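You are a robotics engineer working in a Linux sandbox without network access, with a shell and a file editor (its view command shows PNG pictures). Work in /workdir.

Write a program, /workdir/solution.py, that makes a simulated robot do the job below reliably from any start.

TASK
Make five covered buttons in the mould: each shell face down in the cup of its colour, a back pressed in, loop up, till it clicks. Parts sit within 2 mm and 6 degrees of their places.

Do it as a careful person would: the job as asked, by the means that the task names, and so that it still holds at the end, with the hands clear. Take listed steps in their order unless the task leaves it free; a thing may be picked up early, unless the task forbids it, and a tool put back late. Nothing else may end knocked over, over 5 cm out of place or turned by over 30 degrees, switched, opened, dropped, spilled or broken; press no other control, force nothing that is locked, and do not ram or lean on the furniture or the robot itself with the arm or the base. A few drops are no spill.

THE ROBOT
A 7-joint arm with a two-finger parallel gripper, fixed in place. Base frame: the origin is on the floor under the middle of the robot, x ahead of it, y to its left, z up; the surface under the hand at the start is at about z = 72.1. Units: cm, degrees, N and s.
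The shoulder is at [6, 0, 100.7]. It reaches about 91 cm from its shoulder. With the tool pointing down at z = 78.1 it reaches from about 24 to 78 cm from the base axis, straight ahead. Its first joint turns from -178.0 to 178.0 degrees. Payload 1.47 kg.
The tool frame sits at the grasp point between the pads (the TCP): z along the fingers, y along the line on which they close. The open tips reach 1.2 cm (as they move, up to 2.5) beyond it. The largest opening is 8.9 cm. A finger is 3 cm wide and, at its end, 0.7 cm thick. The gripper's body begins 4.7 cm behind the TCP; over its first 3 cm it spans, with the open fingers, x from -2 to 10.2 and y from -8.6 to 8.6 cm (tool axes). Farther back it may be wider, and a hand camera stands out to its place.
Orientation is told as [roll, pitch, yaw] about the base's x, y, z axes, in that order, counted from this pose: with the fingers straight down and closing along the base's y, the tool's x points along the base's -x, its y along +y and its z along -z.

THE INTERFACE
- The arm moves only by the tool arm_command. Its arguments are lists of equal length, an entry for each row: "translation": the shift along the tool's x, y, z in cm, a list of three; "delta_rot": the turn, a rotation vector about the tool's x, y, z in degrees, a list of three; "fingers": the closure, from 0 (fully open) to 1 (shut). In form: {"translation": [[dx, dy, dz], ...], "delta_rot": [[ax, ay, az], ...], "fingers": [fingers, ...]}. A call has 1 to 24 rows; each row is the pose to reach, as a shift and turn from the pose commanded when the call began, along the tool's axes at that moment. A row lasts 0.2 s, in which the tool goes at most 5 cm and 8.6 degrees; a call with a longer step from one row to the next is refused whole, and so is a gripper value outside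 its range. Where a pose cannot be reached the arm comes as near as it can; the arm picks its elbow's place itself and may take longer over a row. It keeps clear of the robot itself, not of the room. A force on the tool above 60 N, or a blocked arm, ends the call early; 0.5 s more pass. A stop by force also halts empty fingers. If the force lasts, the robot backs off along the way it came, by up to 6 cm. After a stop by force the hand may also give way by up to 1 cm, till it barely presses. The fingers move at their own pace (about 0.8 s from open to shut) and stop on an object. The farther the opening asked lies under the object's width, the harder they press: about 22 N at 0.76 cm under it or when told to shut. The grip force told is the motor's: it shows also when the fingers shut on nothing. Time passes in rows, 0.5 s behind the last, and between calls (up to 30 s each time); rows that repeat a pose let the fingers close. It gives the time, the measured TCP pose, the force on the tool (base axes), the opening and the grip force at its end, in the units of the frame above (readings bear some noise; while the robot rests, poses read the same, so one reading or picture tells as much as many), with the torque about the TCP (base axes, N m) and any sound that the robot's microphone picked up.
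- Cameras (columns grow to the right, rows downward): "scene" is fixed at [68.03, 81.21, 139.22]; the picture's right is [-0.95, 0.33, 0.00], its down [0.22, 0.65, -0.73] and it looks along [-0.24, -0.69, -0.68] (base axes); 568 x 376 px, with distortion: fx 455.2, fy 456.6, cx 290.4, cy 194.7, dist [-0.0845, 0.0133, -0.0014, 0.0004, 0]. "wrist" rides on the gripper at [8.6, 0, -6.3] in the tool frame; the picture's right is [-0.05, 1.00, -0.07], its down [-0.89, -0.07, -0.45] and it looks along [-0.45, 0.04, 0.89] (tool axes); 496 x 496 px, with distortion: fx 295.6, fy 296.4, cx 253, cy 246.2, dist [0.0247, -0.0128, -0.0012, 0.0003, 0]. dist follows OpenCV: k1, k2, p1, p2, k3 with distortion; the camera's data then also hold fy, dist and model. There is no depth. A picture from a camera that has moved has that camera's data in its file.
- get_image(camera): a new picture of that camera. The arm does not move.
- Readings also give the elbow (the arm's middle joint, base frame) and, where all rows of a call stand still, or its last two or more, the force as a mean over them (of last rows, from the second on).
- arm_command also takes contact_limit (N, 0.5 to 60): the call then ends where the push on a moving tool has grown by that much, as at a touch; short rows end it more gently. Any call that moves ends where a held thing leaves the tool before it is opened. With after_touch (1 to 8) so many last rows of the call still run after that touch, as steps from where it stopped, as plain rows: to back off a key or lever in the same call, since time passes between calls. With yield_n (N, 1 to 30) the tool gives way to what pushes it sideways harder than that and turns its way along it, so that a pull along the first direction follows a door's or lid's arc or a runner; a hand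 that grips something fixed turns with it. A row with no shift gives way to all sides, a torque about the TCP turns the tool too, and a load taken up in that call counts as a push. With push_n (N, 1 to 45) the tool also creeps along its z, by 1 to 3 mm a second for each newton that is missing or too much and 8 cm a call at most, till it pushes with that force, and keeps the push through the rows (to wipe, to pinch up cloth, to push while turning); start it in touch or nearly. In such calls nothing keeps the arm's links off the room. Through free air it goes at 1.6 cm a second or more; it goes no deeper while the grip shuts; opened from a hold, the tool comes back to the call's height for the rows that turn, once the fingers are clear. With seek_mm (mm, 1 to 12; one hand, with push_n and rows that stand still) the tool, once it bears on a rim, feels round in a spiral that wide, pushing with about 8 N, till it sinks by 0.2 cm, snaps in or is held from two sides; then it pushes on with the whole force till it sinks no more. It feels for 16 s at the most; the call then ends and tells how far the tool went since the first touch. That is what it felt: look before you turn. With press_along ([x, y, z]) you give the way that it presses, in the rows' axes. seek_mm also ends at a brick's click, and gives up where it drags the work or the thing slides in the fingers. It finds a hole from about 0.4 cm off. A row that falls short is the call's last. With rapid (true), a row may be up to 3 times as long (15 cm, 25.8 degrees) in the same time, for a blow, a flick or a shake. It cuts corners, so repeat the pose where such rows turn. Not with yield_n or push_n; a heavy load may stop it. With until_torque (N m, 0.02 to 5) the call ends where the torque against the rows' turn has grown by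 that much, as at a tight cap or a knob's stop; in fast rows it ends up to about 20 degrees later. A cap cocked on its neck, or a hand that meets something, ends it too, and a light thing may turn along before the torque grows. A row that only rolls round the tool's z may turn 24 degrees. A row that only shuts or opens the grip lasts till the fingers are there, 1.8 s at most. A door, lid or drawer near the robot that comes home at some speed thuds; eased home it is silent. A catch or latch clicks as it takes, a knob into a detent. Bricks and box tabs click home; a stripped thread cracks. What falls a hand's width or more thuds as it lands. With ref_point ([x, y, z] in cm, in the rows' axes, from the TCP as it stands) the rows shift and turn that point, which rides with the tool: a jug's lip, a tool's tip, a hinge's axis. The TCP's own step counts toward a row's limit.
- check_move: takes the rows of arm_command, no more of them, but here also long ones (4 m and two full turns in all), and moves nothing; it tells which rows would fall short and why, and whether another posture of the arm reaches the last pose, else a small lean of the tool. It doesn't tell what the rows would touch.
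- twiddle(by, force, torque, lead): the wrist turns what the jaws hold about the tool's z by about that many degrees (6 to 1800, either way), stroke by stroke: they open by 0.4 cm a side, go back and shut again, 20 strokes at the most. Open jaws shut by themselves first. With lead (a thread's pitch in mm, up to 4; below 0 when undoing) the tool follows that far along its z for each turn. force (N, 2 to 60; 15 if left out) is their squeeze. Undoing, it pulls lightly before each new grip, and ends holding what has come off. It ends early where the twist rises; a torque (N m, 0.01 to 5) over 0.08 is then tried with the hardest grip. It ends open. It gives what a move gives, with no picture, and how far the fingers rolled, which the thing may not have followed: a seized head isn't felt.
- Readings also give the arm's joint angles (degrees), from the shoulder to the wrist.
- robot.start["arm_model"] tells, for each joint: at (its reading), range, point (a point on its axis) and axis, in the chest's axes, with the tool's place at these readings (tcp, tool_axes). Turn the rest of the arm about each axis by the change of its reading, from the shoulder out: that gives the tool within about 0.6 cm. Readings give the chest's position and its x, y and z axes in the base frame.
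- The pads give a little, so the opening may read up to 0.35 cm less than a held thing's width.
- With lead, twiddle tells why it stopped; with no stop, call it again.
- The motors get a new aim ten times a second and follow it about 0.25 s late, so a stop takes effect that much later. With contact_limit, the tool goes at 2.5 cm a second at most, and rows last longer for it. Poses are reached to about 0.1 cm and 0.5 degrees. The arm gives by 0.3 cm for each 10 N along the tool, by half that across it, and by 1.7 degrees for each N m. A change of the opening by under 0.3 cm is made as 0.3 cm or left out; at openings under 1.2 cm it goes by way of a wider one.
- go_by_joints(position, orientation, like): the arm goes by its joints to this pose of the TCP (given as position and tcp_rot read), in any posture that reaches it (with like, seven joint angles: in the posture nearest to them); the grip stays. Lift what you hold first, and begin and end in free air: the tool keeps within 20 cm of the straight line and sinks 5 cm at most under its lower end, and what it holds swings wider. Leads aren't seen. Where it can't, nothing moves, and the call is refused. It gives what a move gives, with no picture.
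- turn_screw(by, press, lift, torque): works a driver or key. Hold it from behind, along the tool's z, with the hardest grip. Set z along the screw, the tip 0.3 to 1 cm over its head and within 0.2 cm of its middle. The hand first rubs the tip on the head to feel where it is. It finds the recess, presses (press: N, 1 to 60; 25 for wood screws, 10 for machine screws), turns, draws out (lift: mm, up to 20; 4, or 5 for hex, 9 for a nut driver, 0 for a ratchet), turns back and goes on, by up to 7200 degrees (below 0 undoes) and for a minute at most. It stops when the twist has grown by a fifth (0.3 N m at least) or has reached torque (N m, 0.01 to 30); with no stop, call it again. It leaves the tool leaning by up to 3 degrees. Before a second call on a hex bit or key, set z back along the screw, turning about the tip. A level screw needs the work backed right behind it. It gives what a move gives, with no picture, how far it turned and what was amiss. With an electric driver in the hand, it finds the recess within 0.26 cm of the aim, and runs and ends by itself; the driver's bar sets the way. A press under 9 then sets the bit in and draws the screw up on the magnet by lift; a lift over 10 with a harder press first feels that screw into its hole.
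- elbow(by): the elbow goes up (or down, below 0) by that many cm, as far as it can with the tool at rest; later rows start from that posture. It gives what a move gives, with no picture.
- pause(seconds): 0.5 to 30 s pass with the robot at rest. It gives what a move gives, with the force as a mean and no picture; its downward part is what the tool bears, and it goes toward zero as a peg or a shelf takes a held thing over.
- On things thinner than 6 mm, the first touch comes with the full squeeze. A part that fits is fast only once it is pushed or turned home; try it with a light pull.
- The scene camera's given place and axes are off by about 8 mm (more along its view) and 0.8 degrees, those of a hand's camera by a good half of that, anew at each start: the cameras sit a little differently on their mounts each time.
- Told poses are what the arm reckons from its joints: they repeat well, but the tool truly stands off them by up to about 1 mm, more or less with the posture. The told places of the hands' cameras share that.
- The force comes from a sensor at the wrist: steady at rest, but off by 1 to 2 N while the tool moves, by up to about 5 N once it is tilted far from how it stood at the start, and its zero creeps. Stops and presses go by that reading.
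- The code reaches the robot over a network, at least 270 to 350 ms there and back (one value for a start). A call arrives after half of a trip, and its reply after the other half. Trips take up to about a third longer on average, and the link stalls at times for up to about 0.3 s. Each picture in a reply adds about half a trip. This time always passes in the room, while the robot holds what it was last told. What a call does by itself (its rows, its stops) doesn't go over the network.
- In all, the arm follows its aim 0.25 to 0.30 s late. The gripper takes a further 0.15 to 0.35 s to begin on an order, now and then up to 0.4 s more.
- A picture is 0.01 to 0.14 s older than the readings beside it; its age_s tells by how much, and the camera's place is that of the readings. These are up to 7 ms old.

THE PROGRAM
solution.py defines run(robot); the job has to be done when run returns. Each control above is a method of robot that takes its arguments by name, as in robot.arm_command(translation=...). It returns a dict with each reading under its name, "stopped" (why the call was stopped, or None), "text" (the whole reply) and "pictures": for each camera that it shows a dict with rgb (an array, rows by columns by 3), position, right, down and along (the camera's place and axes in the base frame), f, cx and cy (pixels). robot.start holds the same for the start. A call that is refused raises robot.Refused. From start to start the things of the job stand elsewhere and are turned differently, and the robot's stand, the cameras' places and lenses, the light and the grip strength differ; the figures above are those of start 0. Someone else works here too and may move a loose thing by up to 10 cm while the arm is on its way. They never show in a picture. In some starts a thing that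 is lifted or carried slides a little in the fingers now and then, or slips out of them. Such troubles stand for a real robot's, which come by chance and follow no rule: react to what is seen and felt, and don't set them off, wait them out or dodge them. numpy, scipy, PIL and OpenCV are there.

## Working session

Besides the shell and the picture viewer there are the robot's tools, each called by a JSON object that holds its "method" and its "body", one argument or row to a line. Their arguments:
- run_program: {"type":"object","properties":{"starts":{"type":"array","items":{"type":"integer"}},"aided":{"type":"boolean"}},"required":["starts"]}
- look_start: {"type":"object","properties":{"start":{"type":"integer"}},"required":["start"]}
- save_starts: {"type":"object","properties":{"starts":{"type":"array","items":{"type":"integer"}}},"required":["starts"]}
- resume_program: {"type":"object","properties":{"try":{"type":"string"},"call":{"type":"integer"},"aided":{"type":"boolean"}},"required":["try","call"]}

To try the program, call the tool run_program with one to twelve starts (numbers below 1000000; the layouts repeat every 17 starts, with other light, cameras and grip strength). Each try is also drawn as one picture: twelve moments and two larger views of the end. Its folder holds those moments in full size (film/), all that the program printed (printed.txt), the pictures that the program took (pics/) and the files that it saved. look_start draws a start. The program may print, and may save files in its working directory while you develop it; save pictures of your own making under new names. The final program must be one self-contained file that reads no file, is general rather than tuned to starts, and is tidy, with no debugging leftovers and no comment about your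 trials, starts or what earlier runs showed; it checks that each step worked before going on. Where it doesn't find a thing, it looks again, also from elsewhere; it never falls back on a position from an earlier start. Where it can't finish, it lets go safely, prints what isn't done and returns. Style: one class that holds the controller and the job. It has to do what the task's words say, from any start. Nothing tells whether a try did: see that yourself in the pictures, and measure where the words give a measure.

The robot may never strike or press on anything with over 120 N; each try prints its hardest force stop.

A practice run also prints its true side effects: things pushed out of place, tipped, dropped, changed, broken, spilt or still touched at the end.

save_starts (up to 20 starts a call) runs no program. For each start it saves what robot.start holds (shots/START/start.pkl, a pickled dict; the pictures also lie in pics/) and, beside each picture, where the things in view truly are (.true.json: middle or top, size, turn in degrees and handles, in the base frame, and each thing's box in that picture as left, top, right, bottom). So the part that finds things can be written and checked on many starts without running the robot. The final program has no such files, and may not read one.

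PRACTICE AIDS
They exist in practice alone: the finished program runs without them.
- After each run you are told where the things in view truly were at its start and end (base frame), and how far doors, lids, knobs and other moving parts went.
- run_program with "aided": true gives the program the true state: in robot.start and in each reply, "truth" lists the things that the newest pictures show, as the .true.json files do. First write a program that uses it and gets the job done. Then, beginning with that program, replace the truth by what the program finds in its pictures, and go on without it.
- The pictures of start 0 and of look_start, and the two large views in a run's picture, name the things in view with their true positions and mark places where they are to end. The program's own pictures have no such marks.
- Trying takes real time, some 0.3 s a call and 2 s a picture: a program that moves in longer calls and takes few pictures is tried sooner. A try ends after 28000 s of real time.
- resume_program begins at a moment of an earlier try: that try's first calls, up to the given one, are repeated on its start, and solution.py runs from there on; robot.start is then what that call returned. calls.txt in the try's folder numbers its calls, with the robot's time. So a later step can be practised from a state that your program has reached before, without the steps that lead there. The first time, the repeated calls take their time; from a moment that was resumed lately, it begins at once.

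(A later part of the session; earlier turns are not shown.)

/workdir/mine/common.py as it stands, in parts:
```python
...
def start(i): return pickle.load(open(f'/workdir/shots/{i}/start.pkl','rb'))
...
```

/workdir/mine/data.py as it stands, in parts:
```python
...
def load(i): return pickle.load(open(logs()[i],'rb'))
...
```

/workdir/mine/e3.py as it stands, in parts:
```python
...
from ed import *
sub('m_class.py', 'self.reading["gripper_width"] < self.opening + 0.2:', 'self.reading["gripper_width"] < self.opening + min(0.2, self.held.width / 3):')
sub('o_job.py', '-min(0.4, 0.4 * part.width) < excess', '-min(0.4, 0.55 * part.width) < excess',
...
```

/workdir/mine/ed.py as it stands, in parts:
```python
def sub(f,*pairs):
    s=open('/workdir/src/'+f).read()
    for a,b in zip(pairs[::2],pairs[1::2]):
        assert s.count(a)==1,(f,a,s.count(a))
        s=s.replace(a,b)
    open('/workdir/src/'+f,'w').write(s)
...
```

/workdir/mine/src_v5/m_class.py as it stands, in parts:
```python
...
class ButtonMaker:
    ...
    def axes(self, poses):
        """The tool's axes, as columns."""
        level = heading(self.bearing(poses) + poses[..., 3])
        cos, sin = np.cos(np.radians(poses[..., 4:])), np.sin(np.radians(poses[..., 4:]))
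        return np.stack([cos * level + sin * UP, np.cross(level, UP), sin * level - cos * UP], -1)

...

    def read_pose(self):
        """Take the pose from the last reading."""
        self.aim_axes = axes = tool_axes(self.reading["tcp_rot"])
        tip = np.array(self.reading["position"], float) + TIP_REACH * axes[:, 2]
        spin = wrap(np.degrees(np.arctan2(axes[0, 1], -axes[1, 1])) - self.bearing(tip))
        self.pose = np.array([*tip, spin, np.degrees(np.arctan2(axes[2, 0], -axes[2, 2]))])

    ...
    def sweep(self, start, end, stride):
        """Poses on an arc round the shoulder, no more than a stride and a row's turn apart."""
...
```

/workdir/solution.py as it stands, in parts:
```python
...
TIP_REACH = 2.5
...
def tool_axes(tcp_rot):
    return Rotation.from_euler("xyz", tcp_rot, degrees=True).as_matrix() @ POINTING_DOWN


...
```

```bash
cd /workdir && cat src/z_dev.py; grep -n '#DEV' src/*.py; awk '{printf "%s ", $0; if (NR%5==0) print ""}' runs/033_start147/calls.txt; ls runs/033_start147/pics | grep png | tr '\n' ' '
```

```text
import copy, pickle, time, traceback
NOTES = []; LOG = []; CALLS = []
def fmt(x):
    if isinstance(x, (float, np.floating)): return '%.2f' % x
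    if isinstance(x, (list, tuple, np.ndarray)): return '[' + ' '.join(fmt(y) for y in x) + ']'
    return str(x).replace('\n', ' | ')
def note(*a): NOTES.append('c%d p%d t%.0f ' % (len(CALLS), len(LOG), Rec.t) + ' '.join(fmt(x) for x in a))
class Rec:
    t = 0
    def __init__(s, robot): s.r = robot; s.start = robot.start; s.last = robot.start; s.Refused = robot.Refused
    def __getattr__(s, n):
        def f(**k):
            o = getattr(s.r, n)(**k)
            CALLS.append((n, k, {a: b for a, b in o.items() if a != 'pictures'}))
            if 'position' in o: s.last = o; Rec.t = o.get('time_s', 0)
            if n == 'get_image': LOG.append((len(CALLS), s.last, o))
            if n == 'elbow': note('elbow', k['by'], o['joint angles'])
            if 'heard' in o['text']: note('HEARD', [l for l in o['text'].split('\n') if 'heard' in l])
            return o
        return f
MODE = 'none'
SIGHTS = []
class Recorder(ButtonMaker):
    def sight(self, part, views, place, half):
        SIGHTS.append(copy.deepcopy(dict(p=len(LOG), n=len(views), part=part, place=place, half=half, state={k: getattr(self, k) for k in ('seated', 'clicked', 'parts', 'layout')})))
        return super().sight(part, views, place, half)
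    def attempt(self, *stages):
        if sum('TROUBLE' in n and 'purpose' not in n for n in NOTES) > LIMIT: raise KeyError('enough')
        return super().attempt(*stages)
LIMIT = 20
class Dropper(Recorder):
    def search_table(self, part):
        if super().search_table(part): return True
        note('GIVE UP'); self.clicked.add(self.cup); self.lost = None
        raise RuntimeError('given up')
    def advance(self, cup, failures):
        self.cup = cup; super().advance(cup, failures)
    def fit_back(self, cup):
        if MODE != 'pocket': return super().fit_back(cup)
        self.clicked.add(cup)
    def inspect(self):
        if MODE != 'pocket': return super().inspect()
        self.regain_mould()
    dropped = set(); rng = np.random.default_rng(int(time.time() * 1000))
    def lower_into(self, cup):
        key = (self.held.kind, cup); rng = self.rng
        if key in self.dropped or (self.dropped.add(key) or rng.random() > (0.6 if MODE != 'pocket' else [0, .4, 1, 1, 1][cup])): return super().lower_into(cup)
        lean = 0.0
        if MODE == 'drop':
            out = heading(self.layout[2] + (90 if cup < 3 else -90) + rng.uniform(-100, 100))
            d = rng.uniform(0.4, 4.5); high = rng.choice([HOVER, 4.4 if self.held.kind == 'shell' else 5.3])
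            if d > 2.5 and self.clicked: high = HOVER
            place = at_height(cup_places(self.layout)[cup], self.table + HOVER)
            poses = np.array([[*place, spin, 0.0] for spin in (self.pose[3], *SPINS)])
            far = poses + [*(out * 6), 0, 0]
            k = (self.crowding(poses) + self.crowding(far) + 1e-4 * np.abs(poses[:, 3] - self.pose[3])).argmin()
            if self.crowding(far)[k] > .6: d = min(d, 2)
            self.travel(poses[k] + [*(out * d), 0, 0])
        elif MODE == 'pocket':
            d = np.array([[0, -1.06], [-3, .5], [3, .5]])[rng.choice(3, p=[.5, .25, .25])] + rng.normal(size=2) * (.05 if cup > 2 else .6)
            place = at_height(self.layout[:2] + turned(d * self.layout[3], self.layout[2]), self.table + HOVER)
            poses = np.array([[*place, spin, 0.0] for spin in (self.pose[3], *SPINS)])
            self.travel(poses[(self.crowding(poses) + 1e-4 * np.abs(poses[:, 3] - self.pose[3])).argmin()])
            high = 3.4 if cup > 2 else 5.5
        elif MODE == 'wedge':
            r = body_radius(self.held)
            while True:
                a, b, side = [(2, 4, 1), (0, 3, -1), (3, 4, -1), (3, 4, 1), (1, 2, -1), (0, 1, -1)][rng.choice(6, p=[.25, .25, .2, .14, .08, .08])]
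                if self.held.kind == 'shell' or not ({a, b} & self.clicked) or rng.random() < .2: break
            A, B = CUP_PLACES[a], CUP_PLACES[b]; ra, rb = CUP_RADIUS[CUP_SIZES[a]] + r, CUP_RADIUS[CUP_SIZES[b]] + r; D = np.linalg.norm(B - A); u = (B - A) / D
            t = (D * D + ra * ra - rb * rb) / 2 / D; d = A + t * u + side * np.sqrt(ra * ra - t * t) * np.array([-u[1], u[0]]) + rng.normal(size=2) * .15
            place = at_height(self.layout[:2] + turned(d * self.layout[3], self.layout[2]), self.table + HOVER)
            poses = np.array([[*place, spin, 0.0] for spin in (self.pose[3], *SPINS)])
            self.travel(poses[(self.crowding(poses) + 1e-4 * np.abs(poses[:, 3] - self.pose[3])).argmin()])
            high = 4.0 if self.held.kind == 'shell' else 5.1 if self.clicked else 4.2
        else:
            lean, d, high = rng.choice([-45, 55, 65, 70]), 0, rng.uniform(4, 7)
            self.travel(raised(self.free_spot(lean), HOVER))
        self.move(raised(self.pose, high - HOVER))
        note('DROP', self.held.kind, self.held.size, cup, d, high, lean)
        self.lost, self.held = self.held, None
        self.lost.foot = at_height(self.pose[:2], self.table)
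        if MODE == 'tumble' and rng.random() < 0.25:
            note('WRONG FOOT'); self.lost.foot = at_height(self.layout[:2] + unit(self.layout[:2] - self.pose[:2]) * 10, self.table)
        self.set_fingers(self.lost.width + 1.2)
        raise RuntimeError("dropped on purpose")
def run(robot):
    robot = Rec(robot); J = (Recorder if MODE == 'none' else Dropper)(robot); t0 = time.process_time()
    try: J.work()
    except Exception: note(traceback.format_exc()); raise
    finally:
        note('cpu', time.process_time() - t0)
        open('notes.txt', 'w').write('\n'.join(NOTES) + '\n')
        state = {k: v for k, v in vars(J).items() if k != 'robot'}
        if J.room is not None: state['room'] = SimpleNamespace(corner=J.room.corner, distances=J.room.distances.astype(np.float32))
        pickle.dump(dict(start=robot.start, log=LOG, calls=CALLS, sights=SIGHTS, state=state), open('log.pkl', 'wb'))
src/n_look.py:67:        note('calibrate', len(used), len(views), values)  #DEV
src/n_look.py:75:        note('stock', [(p.kind, p.size, p.colour, p.foot[:2], p.trust) for p in self.parts if p.trust > .3])  #DEV
src/n_look.py:131:        note('table', self.table, self.force())  #DEV
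src/n_look.py:143:            note('track', values - self.layout[:3], share)  #DEV
src/o_job.py:6:        note('best', poses[(costs + 1e-4 * (np.abs(poses[:, 3] - self.pose[3]) + 0.5 * np.abs(poses[:, 3]))).argmin()], costs.min())  #DEV
src/o_job.py:73:        note('plan', handle.name, poses[best], 'shift', shifts[best], asides[best], 'lift', lifts[best], 'hold', holds[best], square[best], costs[best], upward[best])  #DEV
src/o_job.py:120:                    note('seen', guess.foot, [(p.kind, p.size, p.colour, p.foot[:2], p.trust, p.grain) for p in seen if p.trust > .3])  #DEV
src/o_job.py:146:        note('grip', self.reading["gripper_width"], part.width, (part.foot - self.pose[:3]) @ self.aim_axes, self.reading['grasp_force'])  #DEV
src/o_job.py:182:        note('set down', spot, self.pose[2] - pose[2], tilt(upward))  #DEV
src/o_job.py:248:        note('sight', len(places), [(f.foot - [0, 0, self.table], tilt(f.axis), f.trust) for f in found[:3]])  #DEV
src/o_job.py:311:        note('in cup', kind, [(p.kind, p.size, p.colour, (p.foot - at_height(middle, p.foot[2])) @ view.tool, p.trust) for p in parts])  #DEV
src/o_job.py:341:                note(self.held.kind, 'rest', rest)  #DEV
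src/o_job.py:371:            note('press', push, self.reading['position'], self.reading['tcp_rot'], self.reading['gripper_width'])  #DEV
src/o_job.py:377:                note('surge', force, self.reading['stopped'], self.reading['tcp_rot'], self.force())  #DEV
src/o_job.py:420:            note('TROUBLE', str(trouble), self.reading['stopped'])  #DEV
src/o_job.py:432:        note('STEP', cup, cup in self.seated)  #DEV
1 1.4 s arm_command 2 5.3 s go_by_joints 3 6.9 s arm_command 4 7.2 s get_image 5 9.4 s arm_command 
6 9.7 s get_image 7 11.9 s arm_command 8 12.2 s get_image 9 15.1 s arm_command 10 15.4 s get_image 
11 18.6 s arm_command 12 18.9 s get_image 13 21.4 s arm_command 14 21.7 s get_image 15 24.7 s arm_command 
16 24.9 s get_image 17 27.3 s arm_command 18 27.6 s get_image 19 30.1 s arm_command 20 30.4 s get_image 
21 33.6 s arm_command 22 33.9 s get_image 23 36.1 s arm_command 24 36.4 s get_image 25 38.5 s arm_command 
26 38.8 s get_image 27 51.1 s arm_command 28 51.4 s get_image 29 54.3 s arm_command 30 54.6 s get_image 
31 57.9 s arm_command 32 58.2 s get_image 33 59.7 s elbow 34 63.6 s arm_command 35 63.9 s get_image 
36 67.9 s elbow 37 69.6 s arm_command 38 72.6 s arm_command 39 77.0 s arm_command 40 78.3 s arm_command 
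41 86.4 s arm_command 42 90.3 s arm_command 43 90.6 s get_image 44 93.3 s arm_command 45 95.3 s arm_command 
46 97.2 s arm_command 47 98.9 s arm_command 48 100.2 s elbow 49 104.7 s arm_command 50 105.0 s get_image 
51 107.4 s arm_command 52 111.0 s arm_command 53 112.2 s arm_command 54 114.0 s arm_command 55 114.3 s get_image 
56 117.7 s arm_command 57 118.0 s get_image 58 121.0 s arm_command 59 123.0 s arm_command 60 125.2 s arm_command 
61 126.8 s arm_command 62 130.4 s arm_command 63 130.7 s get_image 64 133.1 s arm_command 65 136.8 s arm_command 
66 138.0 s arm_command 67 139.4 s arm_command 68 139.7 s get_image 69 144.2 s arm_command 70 144.4 s get_image 
71 147.2 s arm_command 72 149.3 s arm_command 73 150.9 s arm_command 74 152.5 s arm_command 75 157.4 s arm_command 
76 157.7 s get_image 77 160.1 s arm_command 78 164.1 s arm_command 79 165.8 s arm_command 80 167.4 s arm_command 
81 167.7 s get_image 82 171.2 s arm_command 83 171.5 s get_image 84 174.3 s arm_command 85 176.3 s arm_command 
86 178.5 s arm_command 87 180.1 s arm_command 88 184.0 s arm_command 89 184.3 s get_image 90 186.7 s arm_command 
91 191.1 s arm_command 92 192.3 s arm_command 93 193.9 s arm_command 94 194.2 s get_image 95 197.5 s arm_command 
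96 197.8 s get_image 97 200.6 s arm_command 98 202.7 s arm_command 99 204.5 s arm_command 100 206.1 s arm_command 
101 209.8 s arm_command 102 210.1 s get_image 103 212.7 s arm_command 104 217.1 s arm_command 105 218.3 s arm_command 
106 220.1 s arm_command 107 220.4 s get_image 108 224.0 s arm_command 109 224.3 s get_image 110 227.1 s arm_command 
111 229.1 s arm_command 112 230.9 s arm_command 113 232.5 s arm_command 114 236.5 s arm_command 115 236.8 s get_image 
116 238.8 s arm_command 117 242.7 s arm_command 118 244.1 s arm_command 119 245.5 s arm_command 120 246.9 s arm_command 
121 248.4 s arm_command 122 250.2 s arm_command 123 252.0 s arm_command 124 253.4 s arm_command 125 258.4 s arm_command 
126 258.7 s get_image 127 261.1 s arm_command 128 262.3 s arm_command 129 264.4 s arm_command 130 266.2 s arm_command 
131 267.8 s arm_command 132 271.7 s arm_command 133 272.0 s get_image 134 274.0 s arm_command 135 278.2 s arm_command 
136 279.6 s arm_command 137 281.0 s arm_command 138 282.5 s arm_command 139 283.9 s arm_command 140 285.3 s arm_command 
141 286.7 s arm_command 142 288.6 s arm_command 143 290.2 s arm_command 144 291.6 s arm_command 145 296.1 s arm_command 
146 296.4 s get_image 147 299.3 s arm_command 148 301.3 s arm_command 149 303.1 s arm_command 150 304.7 s arm_command 
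151 308.6 s arm_command 152 308.9 s get_image 153 311.1 s arm_command 154 315.3 s arm_command 155 316.7 s arm_command 
156 318.1 s arm_command 157 319.6 s arm_command 158 321.0 s arm_command 159 322.4 s arm_command 160 323.8 s arm_command 
161 325.3 s arm_command 162 328.3 s arm_command 163 331.3 s arm_command 164 333.3 s arm_command 165 334.9 s arm_command 
166 336.4 s arm_command 167 339.4 s arm_command 168 339.7 s get_image 169 342.1 s arm_command 170 344.1 s arm_command 
171 345.9 s arm_command 172 347.6 s arm_command 173 351.6 s arm_command 174 351.9 s get_image 175 353.9 s arm_command 
176 357.7 s arm_command 177 359.1 s arm_command 178 360.5 s arm_command 179 361.7 s arm_command 180 363.4 s arm_command 
181 364.8 s arm_command 182 367.7 s arm_command 183 368.0 s get_image 184 370.4 s arm_command 185 372.5 s arm_command 
186 374.1 s arm_command 187 375.7 s arm_command 188 379.1 s arm_command 189 379.4 s get_image 190 381.4 s arm_command 
191 385.5 s arm_command 192 386.9 s arm_command 193 388.4 s arm_command 194 389.8 s arm_command 195 391.2 s arm_command 
196 392.8 s arm_command 197 394.3 s arm_command 198 395.3 s arm_command 199 397.6 s arm_command 200 397.9 s get_image 
201 399.3 s arm_command 202 399.6 s get_image 000_scene.png 000_wrist.png 005_wrist.png 007_wrist.png 010_wrist.png 012_wrist.png 015_wrist.png 017_wrist.png 020_wrist.png 022_wrist.png 025_wrist.png 027_wrist.png 030_wrist.png 032_wrist.png 035_wrist.png 037_wrist.png 040_wrist.png 044_wrist.png 055_wrist.png 065_wrist.png 071_wrist.png 074_wrist.png 081_wrist.png 087_wrist.png 090_wrist.png 097_wrist.png 103_wrist.png 105_wrist.png 113_wrist.png 119_wrist.png 121_wrist.png 128_wrist.png 134_wrist.png 136_wrist.png 143_wrist.png 156_wrist.png 163_wrist.png 178_wrist.png 185_wrist.png 203_wrist.png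 209_wrist.png 219_wrist.png 226_wrist.png 237_wrist.png 240_wrist.png 
```

```bash
cd /workdir && cat mine/z107.py; python3 mine/z107.py runs/033_start147 58.9,24.9,74.2 136 143 163 185 209 226 237 240 2>&1 | tail -5; for n in 143 163 185 209 226; do python3 -c "
import json;d=json.load(open('runs/033_start147/pics/${n}_wrist.json'));print($n,d)"; done
```

```text
import json,cv2,numpy as np,sys,glob
sys.path.insert(0,'mine')
import S
run=sys.argv[1]; P=np.array([float(x) for x in sys.argv[2].split(',')]); out=[]
for n in sys.argv[3:]:
    j=json.load(open(f'runs/{run}/pics/{n}_wrist.json')); j['rgb']=cv2.imread(f'runs/{run}/pics/{n}_wrist.png')[:,:,::-1]
    v=S.make_view(j); p=S.project(v,P); r=int(6*v.focal[0]/np.linalg.norm(v.place-P))
    im=cv2.getRectSubPix(v.rgb[:,:,::-1].astype(np.uint8),(2*r,2*r),tuple(map(float,p))); im=cv2.resize(im,(320,320),interpolation=cv2.INTER_CUBIC); cv2.putText(im,n,(3,14),0,.5,(0,255,255),1); out.append(im)
while len(out)%4: out.append(out[0]*0)
cv2.imwrite('mine/s.png',np.vstack([np.hstack(out[i:i+4]) for i in range(0,len(out),4)]))
Traceback (most recent call last):
  File "/workdir/mine/z107.py", line 6, in <module>
    j=json.load(open(f'runs/{run}/pics/{n}_wrist.json')); j['rgb']=cv2.imread(f'runs/{run}/pics/{n}_wrist.png')[:,:,::-1]
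                ~~~~^^^^^^^^^^^^^^^^^^^^^^^^^^^^^^^^^^^
FileNotFoundError: [Errno 2] No such file or directory: 'runs/runs/033_start147/pics/136_wrist.json'
143 {'position': [56.63, 38.98, 87.11], 'right': [0.9999, 0.0058, 0.0156], 'down': [-0.0036, -0.8407, 0.5415], 'along': [0.0163, -0.5414, -0.8406], 'f': 296.0, 'cx': 262.9, 'cy': 243.3, 'fy': 296.7, 'dist': [0.0573, -0.0141, -0.0019, 0.001, 0], 'model': 'radial', 'age_s': 0.04}
163 {'position': [67.5, 27.3, 87.02], 'right': [0.2604, -0.9655, 0.0084], 'down': [-0.817, -0.2157, 0.5348], 'along': [-0.5145, -0.1461, -0.845], 'f': 296.0, 'cx': 262.9, 'cy': 243.3, 'fy': 296.7, 'dist': [0.0573, -0.0141, -0.0019, 0.001, 0], 'model': 'radial', 'age_s': 0.025}
185 {'position': [60.83, 28.5, 87.2], 'right': [0.9978, 0.0657, 0.01], 'down': [0.0499, -0.8408, 0.5391], 'along': [0.0438, -0.5374, -0.8423], 'f': 296.0, 'cx': 262.9, 'cy': 243.3, 'fy': 296.7, 'dist': [0.0573, -0.0141, -0.0019, 0.001, 0], 'model': 'radial', 'age_s': 0.021}
209 {'position': [54.05, 33.9, 86.88], 'right': [0.989, -0.1473, 0.0151], 'down': [-0.1319, -0.8294, 0.5429], 'along': [-0.0675, -0.5389, -0.8397], 'f': 296.0, 'cx': 262.9, 'cy': 243.3, 'fy': 296.7, 'dist': [0.0573, -0.0141, -0.0019, 0.001, 0], 'model': 'radial', 'age_s': 0.031}
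226 {'position': [54.84, 28.76, 87.07], 'right': [0.9995, 0.0303, 0.0077], 'down': [0.0213, -0.8404, 0.5416], 'along': [0.0228, -0.5411, -0.8407], 'f': 296.0, 'cx': 262.9, 'cy': 243.3, 'fy': 296.7, 'dist': [0.0573, -0.0141, -0.0019, 0.001, 0], 'model': 'radial', 'age_s': 0.036}
```

```bash
cd /workdir && python3 mine/z107.py 033_start147 58.9,24.9,74.2 143 163 185 209 226 237 240 2>&1 | tail -5; cat > mine/probe.py <<'EOF'
def run(robot):
    print(robot.start["text"])
    reply = robot.get_image(camera="wrist")
    for thing in reply.get("truth", []):
        if abs(thing['centre'][0]-58.9)+abs(thing['centre'][1]-24.9)<2: print(thing)
    raise RuntimeError("measurement only")
EOF
cp mine/probe.py solution.py
```

```text
(no output)
```

View /workdir/mine/s.png

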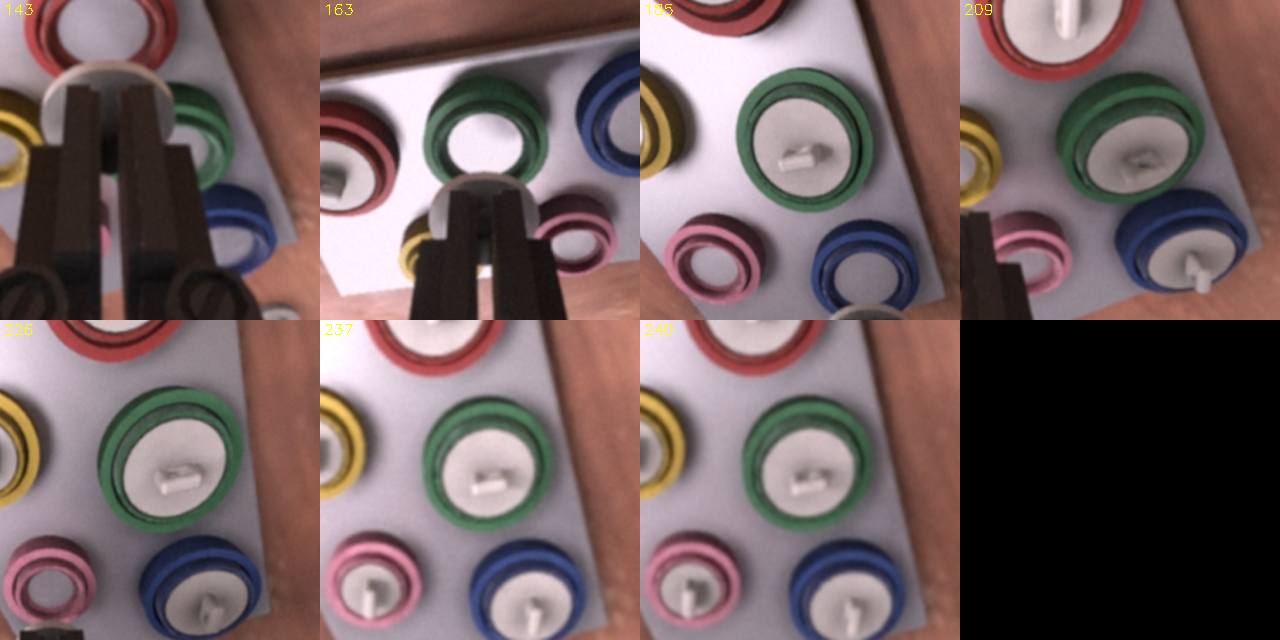

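{"method": "resume_program", "body": {
  "try": "033_start147",
  "call": 135,
  "aided": true
}}

```text
start 147: the program crashed; ended at 279 s after 1 calls; force stops 0; side effects: cb back green is still touched; picture: runs/035_start147/film.png
truly, at the start (base frame, cm): red button shell middle [34.2, 55.7, 72.1], turned 118.0 degrees; green button shell middle [42.5, 18.2, 72.1], turned 0.0 degrees; blue button shell middle [51.8, 48.5, 72.1], turned 43.0 degrees; yellow button shell middle [50.7, 5.5, 72.1], turned -26.0 degrees; pink button shell middle [48.2, 38.8, 72.1], turned 58.0 degrees; large button back middle [48.0, 18.6, 72.3], turned 103.0 degrees; large button back middle [59.5, 0.0, 72.3], turned 10.0 degrees; large button back middle [70.0, 0.4, 72.3], turned -106.0 degrees; small button back middle [62.5, 7.8, 72.3], turned 78.0 degrees; small button back middle [65.9, 10.4, 72.3], turned -116.0 degrees; button mould middle [56.5, 23.7, 72.7], turned -65.0 degrees; lint roller middle [66.1, 36.2, 82.4], turned 137.0 degrees; grey button shell middle [34.1, 36.4, 72.1], turned -176.0 degrees
truly, at the end (base frame, cm): red button shell middle [56.6, 30.0, 73.8], turned 30.0 degrees; green button shell middle [58.9, 24.9, 73.8], turned 22.0 degrees; blue button shell middle [61.4, 19.6, 73.8], turned 15.0 degrees; yellow button shell middle [52.8, 25.1, 73.8], turned -2.0 degrees; pink button shell middle [55.1, 19.9, 73.8], turned 37.0 degrees; large button back middle [56.6, 30.0, 74.6], turned 90.0 degrees; large button back middle [58.9, 24.9, 74.7], turned 15.0 degrees; large button back middle [70.0, 0.4, 72.3], turned -106.0 degrees; small button back middle [62.5, 7.8, 72.3], turned 78.0 degrees; small button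 back middle [65.9, 10.4, 72.3], turned -116.0 degrees; button mould middle [56.5, 23.7, 72.7], turned -65.0 degrees; lint roller middle [66.1, 36.2, 82.4], turned 137.0 degrees; grey button shell middle [34.1, 36.4, 72.1], turned -176.0 degrees; small green basket middle [89.5, 7.4, 74.5], turned 119.0 degrees; torn brown envelope middle [81.0, 62.1, 71.7]; small blue brush middle [88.3, 60.8, 73.4], turned 55.0 degrees
time_s: 278.2
position: [59.05, 24.95, 77.2]
tcp_rot: [-0.1, -0.3, -164.7]
wrist_force: [0.2, 0.0, 0.7]
moment: [-0.07, 0.04, 0.0]
gripper_width: 0.49
grasp_force: 22.6
joint angles: [36.4, 37.5, -13.0, 98.9, 11.4, 45.2, 2.6]
elbow: [24.31, 11.99, 120.8]
joints allow a turn about the tool's z of: [200.0, -220.0]
chest position: [0.0, 0.02, 100.7]
chest axes: [[1.0, 0.0, 0.0], [0.0, 1.0, 0.0], [0.0, 0.0, 1.0]]
stopped in row 17: the force on the tool changed by as much as was asked; the commanded pose now lies on the row's line, as far along as the tool got
{'name': 'green button shell', 'centre': [58.9, 24.9, 73.8], 'size': [3.6, 3.6, 1.1], 'yaw': 22.0, 'tilt': 0, 'foot_top_z': [73.2, 74.3]}
{'name': 'large button back', 'centre': [58.9, 24.9, 74.7], 'size': [3.1, 3.1, 1.6], 'yaw': 15.0, 'tilt': 0, 'foot_top_z': [74.0, 75.5]}
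Traceback (most recent call last):
  File "solution.py", line 6, in run
    raise RuntimeError("measurement only")
RuntimeError: measurement only
```

{"method": "resume_program", "body": {
  "try": "033_start147",
  "call": 141,
  "aided": true
}}

```text
start 147: the program crashed; ended at 287 s after 1 calls; force stops 0; side effects: cb green is still touched; cb back green is still touched; picture: runs/036_start147/film.png
truly, at the start (base frame, cm): red button shell middle [34.2, 55.7, 72.1], turned 118.0 degrees; green button shell middle [42.5, 18.2, 72.1], turned 0.0 degrees; blue button shell middle [51.8, 48.5, 72.1], turned 43.0 degrees; yellow button shell middle [50.7, 5.5, 72.1], turned -26.0 degrees; pink button shell middle [48.2, 38.8, 72.1], turned 58.0 degrees; large button back middle [48.0, 18.6, 72.3], turned 103.0 degrees; large button back middle [59.5, 0.0, 72.3], turned 10.0 degrees; large button back middle [70.0, 0.4, 72.3], turned -106.0 degrees; small button back middle [62.5, 7.8, 72.3], turned 78.0 degrees; small button back middle [65.9, 10.4, 72.3], turned -116.0 degrees; button mould middle [56.5, 23.7, 72.7], turned -65.0 degrees; lint roller middle [66.1, 36.2, 82.4], turned 137.0 degrees; grey button shell middle [34.1, 36.4, 72.1], turned -176.0 degrees
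truly, at the end (base frame, cm): red button shell middle [56.6, 30.0, 73.8], turned 30.0 degrees; green button shell middle [58.9, 24.9, 73.8], turned 22.0 degrees; blue button shell middle [61.4, 19.6, 73.8], turned 15.0 degrees; yellow button shell middle [52.8, 25.1, 73.8], turned -2.0 degrees; pink button shell middle [55.1, 19.9, 73.8], turned 37.0 degrees; large button back middle [56.6, 30.0, 74.6], turned 90.0 degrees; large button back middle [58.9, 24.9, 74.6], turned 15.0 degrees; large button back middle [70.0, 0.4, 72.3], turned -106.0 degrees; small button back middle [62.5, 7.8, 72.3], turned 78.0 degrees; small button back middle [65.9, 10.4, 72.3], turned -116.0 degrees; button mould middle [56.5, 23.7, 72.7], turned -65.0 degrees; lint roller middle [66.1, 36.2, 82.4], turned 137.0 degrees; grey button shell middle [34.1, 36.4, 72.1], turned -176.0 degrees; small green basket middle [89.5, 7.4, 74.5], turned 119.0 degrees; torn brown envelope middle [81.0, 62.1, 71.7]; small blue brush middle [88.3, 60.8, 73.4], turned 55.0 degrees
time_s: 286.7
position: [59.0, 24.9, 76.77]
tcp_rot: [0.1, 0.0, -164.9]
wrist_force: [1.5, 0.3, 21.5]
mean force: [1.37, 0.33, 21.37]
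moment: [-0.05, -0.03, 0.0]
gripper_width: 0.49
grasp_force: 22.4
joint angles: [36.5, 37.8, -13.0, 99.4, 11.3, 44.2, 2.9]
elbow: [24.39, 12.1, 120.7]
joints allow a turn about the tool's z of: [200.0, -220.0]
chest position: [-0.04, -0.0, 100.7]
chest axes: [[1.0, 0.0, 0.0004], [0.0, 1.0, 0.0002], [-0.0004, -0.0002, 1.0]]
heard: snap
{'name': 'green button shell', 'centre': [58.9, 24.9, 73.8], 'size': [3.6, 3.6, 1.1], 'yaw': 22.0, 'tilt': 0, 'foot_top_z': [73.2, 74.3]}
{'name': 'large button back', 'centre': [58.9, 24.9, 74.6], 'size': [3.1, 3.1, 1.6], 'yaw': 15.0, 'tilt': 0, 'foot_top_z': [73.8, 75.4]}
Traceback (most recent call last):
  File "solution.py", line 6, in run
    raise RuntimeError("measurement only")
RuntimeError: measurement only
```

{"method": "resume_program", "body": {
  "try": "033_start147",
  "call": 142,
  "aided": true
}}

```text
start 147: the program crashed; ended at 289 s after 1 calls; force stops 0; side effects: cb green is still touched; cb back green is still touched; picture: runs/037_start147/film.png
truly, at the start (base frame, cm): red button shell middle [34.2, 55.7, 72.1], turned 118.0 degrees; green button shell middle [42.5, 18.2, 72.1], turned 0.0 degrees; blue button shell middle [51.8, 48.5, 72.1], turned 43.0 degrees; yellow button shell middle [50.7, 5.5, 72.1], turned -26.0 degrees; pink button shell middle [48.2, 38.8, 72.1], turned 58.0 degrees; large button back middle [48.0, 18.6, 72.3], turned 103.0 degrees; large button back middle [59.5, 0.0, 72.3], turned 10.0 degrees; large button back middle [70.0, 0.4, 72.3], turned -106.0 degrees; small button back middle [62.5, 7.8, 72.3], turned 78.0 degrees; small button back middle [65.9, 10.4, 72.3], turned -116.0 degrees; button mould middle [56.5, 23.7, 72.7], turned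 -65.0 degrees; lint roller middle [66.1, 36.2, 82.4], turned 137.0 degrees; grey button shell middle [34.1, 36.4, 72.1], turned -176.0 degrees
truly, at the end (base frame, cm): red button shell middle [56.6, 30.0, 73.8], turned 30.0 degrees; green button shell middle [59.0, 24.9, 74.2], turned 22.0 degrees; blue button shell middle [61.4, 19.6, 73.8], turned 15.0 degrees; yellow button shell middle [52.8, 25.1, 73.8], turned -2.0 degrees; pink button shell middle [55.1, 19.9, 73.8], turned 37.0 degrees; large button back middle [56.6, 30.0, 74.6], turned 90.0 degrees; large button back middle [59.0, 24.9, 75.0], turned 15.0 degrees; large button back middle [70.0, 0.4, 72.3], turned -106.0 degrees; small button back middle [62.5, 7.8, 72.3], turned 78.0 degrees; small button back middle [65.9, 10.4, 72.3], turned -116.0 degrees; button mould middle [56.5, 23.7, 72.7], turned -65.0 degrees; lint roller middle [66.1, 36.2, 82.4], turned 137.0 degrees; grey button shell middle [34.1, 36.4, 72.1], turned -176.0 degrees; small green basket middle [89.5, 7.4, 74.5], turned 119.0 degrees; torn brown envelope middle [81.0, 62.1, 71.7]; small blue brush middle [88.3, 60.8, 73.4], turned 55.0 degrees
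time_s: 288.6
position: [59.03, 24.99, 77.18]
tcp_rot: [0.1, -0.4, -164.9]
wrist_force: [0.0, 0.0, -0.3]
moment: [0.0, 0.02, -0.01]
gripper_width: 0.49
grasp_force: 22.6
joint angles: [36.4, 37.6, -12.9, 98.8, 11.0, 45.3, 3.2]
elbow: [24.31, 12.09, 120.8]
joints allow a turn about the tool's z of: [200.0, -220.0]
chest position: [0.0, 0.02, 100.7]
chest axes: [[1.0, 0.0, 0.0], [0.0, 1.0, 0.0], [0.0, 0.0, 1.0]]
{'name': 'green button shell', 'centre': [58.9, 24.9, 74.2], 'size': [3.6, 3.6, 1.1], 'yaw': 22.0, 'tilt': 1, 'foot_top_z': [73.6, 74.7]}
{'name': 'large button back', 'centre': [59.0, 25.0, 75.0], 'size': [3.1, 3.1, 1.6], 'yaw': 15.0, 'tilt': 0, 'foot_top_z': [74.2, 75.8]}
Traceback (most recent call last):
  File "solution.py", line 6, in run
    raise RuntimeError("measurement only")
RuntimeError: measurement only
```

{"method": "resume_program", "body": {
  "try": "033_start147",
  "call": 144,
  "aided": true
}}

```text
start 147: the program crashed; ended at 292 s after 1 calls; force stops 0; side effects: none; picture: runs/038_start147/film.png
truly, at the start (base frame, cm): red button shell middle [34.2, 55.7, 72.1], turned 118.0 degrees; green button shell middle [42.5, 18.2, 72.1], turned 0.0 degrees; blue button shell middle [51.8, 48.5, 72.1], turned 43.0 degrees; yellow button shell middle [50.7, 5.5, 72.1], turned -26.0 degrees; pink button shell middle [48.2, 38.8, 72.1], turned 58.0 degrees; large button back middle [48.0, 18.6, 72.3], turned 103.0 degrees; large button back middle [59.5, 0.0, 72.3], turned 10.0 degrees; large button back middle [70.0, 0.4, 72.3], turned -106.0 degrees; small button back middle [62.5, 7.8, 72.3], turned 78.0 degrees; small button back middle [65.9, 10.4, 72.3], turned -116.0 degrees; button mould middle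 [56.5, 23.7, 72.7], turned -65.0 degrees; lint roller middle [66.1, 36.2, 82.4], turned 137.0 degrees; grey button shell middle [34.1, 36.4, 72.1], turned -176.0 degrees
truly, at the end (base frame, cm): red button shell middle [56.6, 30.0, 73.8], turned 30.0 degrees; green button shell middle [58.9, 24.9, 73.9], turned 22.0 degrees; blue button shell middle [61.4, 19.6, 73.8], turned 15.0 degrees; yellow button shell middle [52.8, 25.1, 73.8], turned -2.0 degrees; pink button shell middle [55.1, 19.9, 73.8], turned 37.0 degrees; large button back middle [56.6, 30.0, 74.6], turned 90.0 degrees; large button back middle [58.9, 24.8, 74.7], turned 15.0 degrees; large button back middle [70.0, 0.4, 72.3], turned -106.0 degrees; small button back middle [62.5, 7.8, 72.3], turned 78.0 degrees; small button back middle [65.9, 10.4, 72.3], turned -116.0 degrees; button mould middle [56.5, 23.7, 72.7], turned -65.0 degrees; lint roller middle [66.1, 36.2, 82.4], turned 137.0 degrees; grey button shell middle [34.1, 36.4, 72.1], turned -176.0 degrees; small green basket middle [89.5, 7.4, 74.5], turned 119.0 degrees; torn brown envelope middle [81.0, 62.1, 71.7]; small blue brush middle [88.3, 60.8, 73.4], turned 55.0 degrees
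time_s: 291.6
position: [59.1, 25.02, 82.6]
tcp_rot: [0.1, -0.1, -165.0]
wrist_force: [0.1, 0.2, -0.2]
moment: [-0.04, 0.03, 0.0]
gripper_width: 1.61
grasp_force: 0.1
joint angles: [36.9, 32.1, -13.7, 97.8, 9.2, 51.3, 4.4]
elbow: [22.71, 10.99, 122.8]
joints allow a turn about the tool's z of: [200.0, -220.0]
chest position: [0.0, 0.02, 100.7]
chest axes: [[1.0, 0.0, 0.0], [0.0, 1.0, 0.0], [0.0, 0.0, 1.0]]
{'name': 'green button shell', 'centre': [58.9, 24.9, 73.9], 'size': [3.6, 3.6, 1.1], 'yaw': 22.0, 'tilt': 5, 'foot_top_z': [73.1, 74.6]}
{'name': 'large button back', 'centre': [58.9, 24.8, 74.7], 'size': [3.1, 3.1, 1.6], 'yaw': 15.0, 'tilt': 5, 'foot_top_z': [73.7, 75.7]}
Traceback (most recent call last):
  File "solution.py", line 6, in run
    raise RuntimeError("measurement only")
RuntimeError: measurement only
```

```bash
cd /workdir && cp mine/final_v3.py solution.py && echo restored
```

```text
restored
```

```bash
cd /workdir && cat > mine/tilts.py <<'EOF'
import pickle,glob,sys,collections
import numpy as np
pat=sys.argv[1] if len(sys.argv)>1 else '0'
count=collections.Counter()
for f in sorted(glob.glob(f'runs/{pat}*/log.pkl')):
    try: d=pickle.load(open(f,'rb'))
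    except Exception as e: continue
    try: log=d['log']; o=log[-1][-1]
    except Exception: continue
    if 'truth' not in o: continue
    T=o['truth']; m=[t for t in T if 'mould' in t['name']]
    if not m: continue
    z=m[0]['centre'][2]
    backs=[t for t in T if 'back' in t['name'] and t['centre'][2]>z+1.6]
    shells=[t for t in T if 'shell' in t['name'] and t['centre'][2]>z+.9]
    if not backs: continue
    for b in backs: count[b['tilt']]+=1
    if len(sys.argv)>1 or any(t['tilt']>0 for t in backs+shells): print(f,[t['tilt'] for t in shells],[t['tilt'] for t in backs])
print(sorted(count.items()))
EOF
time python3 mine/tilts.py
```

```text
runs/010_start25/log.pkl [] [1]
runs/013_start1/log.pkl [0, 0, 0, 0, 0] [0, 12, 15]
runs/013_start2/log.pkl [0, 0, 0, 0, 0] [0, 25]
runs/013_start4/log.pkl [0, 0, 0, 0, 0] [0, 18]
runs/013_start7/log.pkl [0, 0, 0, 0, 0] [15, 0, 7]
runs/028_start101/log.pkl [0, 0, 0, 0, 0] [0, 0, 11, 0, 0]
[(0, 269), (1, 1), (7, 1), (11, 1), (12, 1), (15, 2), (18, 1), (25, 1)]
real	0m13.585s
user	0m1.932s
sys	0m2.441s
```

```bash
cd /workdir && cat runs/028_start101/printed.txt | tail -8; python3 - <<'EOF'
import pickle,glob,numpy as np
d=pickle.load(open('runs/028_start101/log.pkl','rb'))
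for t in d['log'][-1][-1]['truth']: print(t['name'],t['centre'],t['tilt'])
# how far the hand rose between the click and the release
rise=[]
for f in sorted(glob.glob('runs/0[23]*/log.pkl')):
    d=pickle.load(open(f,'rb')); C=d['calls']
    for i,(n,k,o) in enumerate(C[:-1]):
        if 'snap' in str(o.get('heard')) and 'position' in C[i+1][2]:
            rise.append((C[i+1][2]['position'][2]-o['position'][2],o['wrist_force'][2],len(k['translation']),bool(o['stopped']),C[i+1][2]['wrist_force'][2]))
rise=np.array(rise); print(len(rise)); print(np.percentile(rise,[0,5,25,50,75,95,100],axis=0).round(2)); print(np.unique(rise[:,2],return_counts=True), rise[:,3].sum())
EOF
grep -n "def press" -A 26 src/o_job.py
```

```text
Trouble: dropped on purpose
Trouble: dropped on purpose
Trouble: dropped on purpose
Trouble: dropped on purpose
Trouble: dropped on purpose
Trouble: given up
Trouble: dropped on purpose
The green button clicked, but its back doesn't show in place.
red button shell [42.2, 51.6, 75.1] 0
green button shell [47.1, 48.1, 75.1] 0
blue button shell [52.0, 44.6, 75.1] 0
yellow button shell [41.2, 45.1, 75.1] 0
pink button shell [46.1, 41.6, 75.1] 0
large button back [42.2, 51.6, 76.0] 0
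large button back [52.0, 44.6, 76.0] 0
large button back [44.5, 50.4, 76.4] 11
small button back [46.1, 41.6, 76.0] 0
small button back [41.2, 45.1, 76.0] 0
button mould [45.4, 45.9, 74.0] 0
lint roller [40.9, 66.0, 84.0] 90
grey button shell [20.9, 51.2, 73.3] 0
small green basket [79.6, 35.9, 76.0] 0
79
[[ 0.   -0.3   3.    0.   -1.4 ]
 [ 0.03  0.45  3.    0.   -0.91]
 [ 0.08 14.15  3.    0.   -0.6 ]
 [ 0.1  22.9   3.    0.   -0.4 ]
 [ 0.13 25.   11.    0.   -0.1 ]
 [ 0.44 27.33 22.    1.    0.62]
 [ 0.51 28.5  22.    1.    1.  ]]
(array([ 3., 11., 22.]), array([40, 32,  7])) 7.0
359:    def press(self):
360-        """Push ever harder, keeping the push straight and the hand level, till a click is heard; then ease off."""
361-        def clicked():
362-            return any(sound in str(self.reading.get("heard")) for sound in ("snap", "click"))
363-
364-        start, idle = self.pose, self.force()
365-        step = 0.35 * (-0.5 * heading(self.bearing(start)) - UP)  # the arm gives outward as it is pushed up
366-        push, brace, count = np.zeros(3), np.zeros(3), 0
367-        while not clicked() and push[2] < 24 and count < 9:
368-            self.send([self.pose + [*step + (0.015 * push * [1, 1, 0]).clip(-0.15, 0.15), 0, 0]] * 3, brace)
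369-            push, count = self.force() - idle, count + 1
370-            brace = np.degrees(np.cross(tool_axes(self.reading["tcp_rot"])[:, 2], self.aim_axes[:, 2]))
371-            note('press', push, self.reading['position'], self.reading['tcp_rot'], self.reading['gripper_width'])  #DEV
372-        shares = np.array([0.3, 0.6, 0.85, 1, 1, 1, 1, 0.7, 0.35, 0, 0])[:, None]
373-        for force in (35, 42, 50):  # these ease within the call, or the arm would count as blocked
374-            if not clicked() and push[2] >= 24 and not (force > 35 and self.reading["stopped"]):
375-                more = shares * (force / push[2] - 1)
376-                self.send(self.pose + more * (count - 0.3) * [*step, 0, 0], (1 + more) * brace)
377-                note('surge', force, self.reading['stopped'], self.reading['tcp_rot'], self.force())  #DEV
378-        done = clicked()
379-        rows = self.sweep(self.pose, start, 0.5)
380-        self.send(rows, np.linspace(brace * (not self.reading["stopped"]), 0, len(rows) + 1)[1:])
381-        if not done and not clicked():
382-            raise RuntimeError("the back did not click")
383-
384-    def fit_back(self, cup):
385-        self.fetch("back", cup)
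```

```bash
cd /workdir && python3 - <<'EOF'
import sys; sys.path.insert(0,'mine')
from ed import *
sub('m_class.py','''    def read_pose(self):
        """Take the pose from the last reading."""
        self.aim_axes = axes = tool_axes(self.reading["tcp_rot"])
        tip = np.array(self.reading["position"], float) + TIP_REACH * axes[:, 2]
''','''    def tip(self):
        """Where the last reading puts the point between the fingertips."""
        return np.array(self.reading["position"], float) + TIP_REACH * tool_axes(self.reading["tcp_rot"])[:, 2]

    def read_pose(self):
        """Take the pose from the last reading."""
        self.aim_axes = axes = tool_axes(self.reading["tcp_rot"])
        tip = self.tip()
''')
sub('o_job.py','''        rows = self.sweep(self.pose, start, 0.5)
''','''        rows = self.sweep(self.pose, np.append(self.tip(), start[3:]), 0.5)  # no higher, or the button would be lifted
''')
EOF
sh mk.sh dev; python3 -c "import ast;ast.parse(open('solution.py').read())"; grep -n "^MODE" solution.py
```

```text
1546:MODE = 'none'
```

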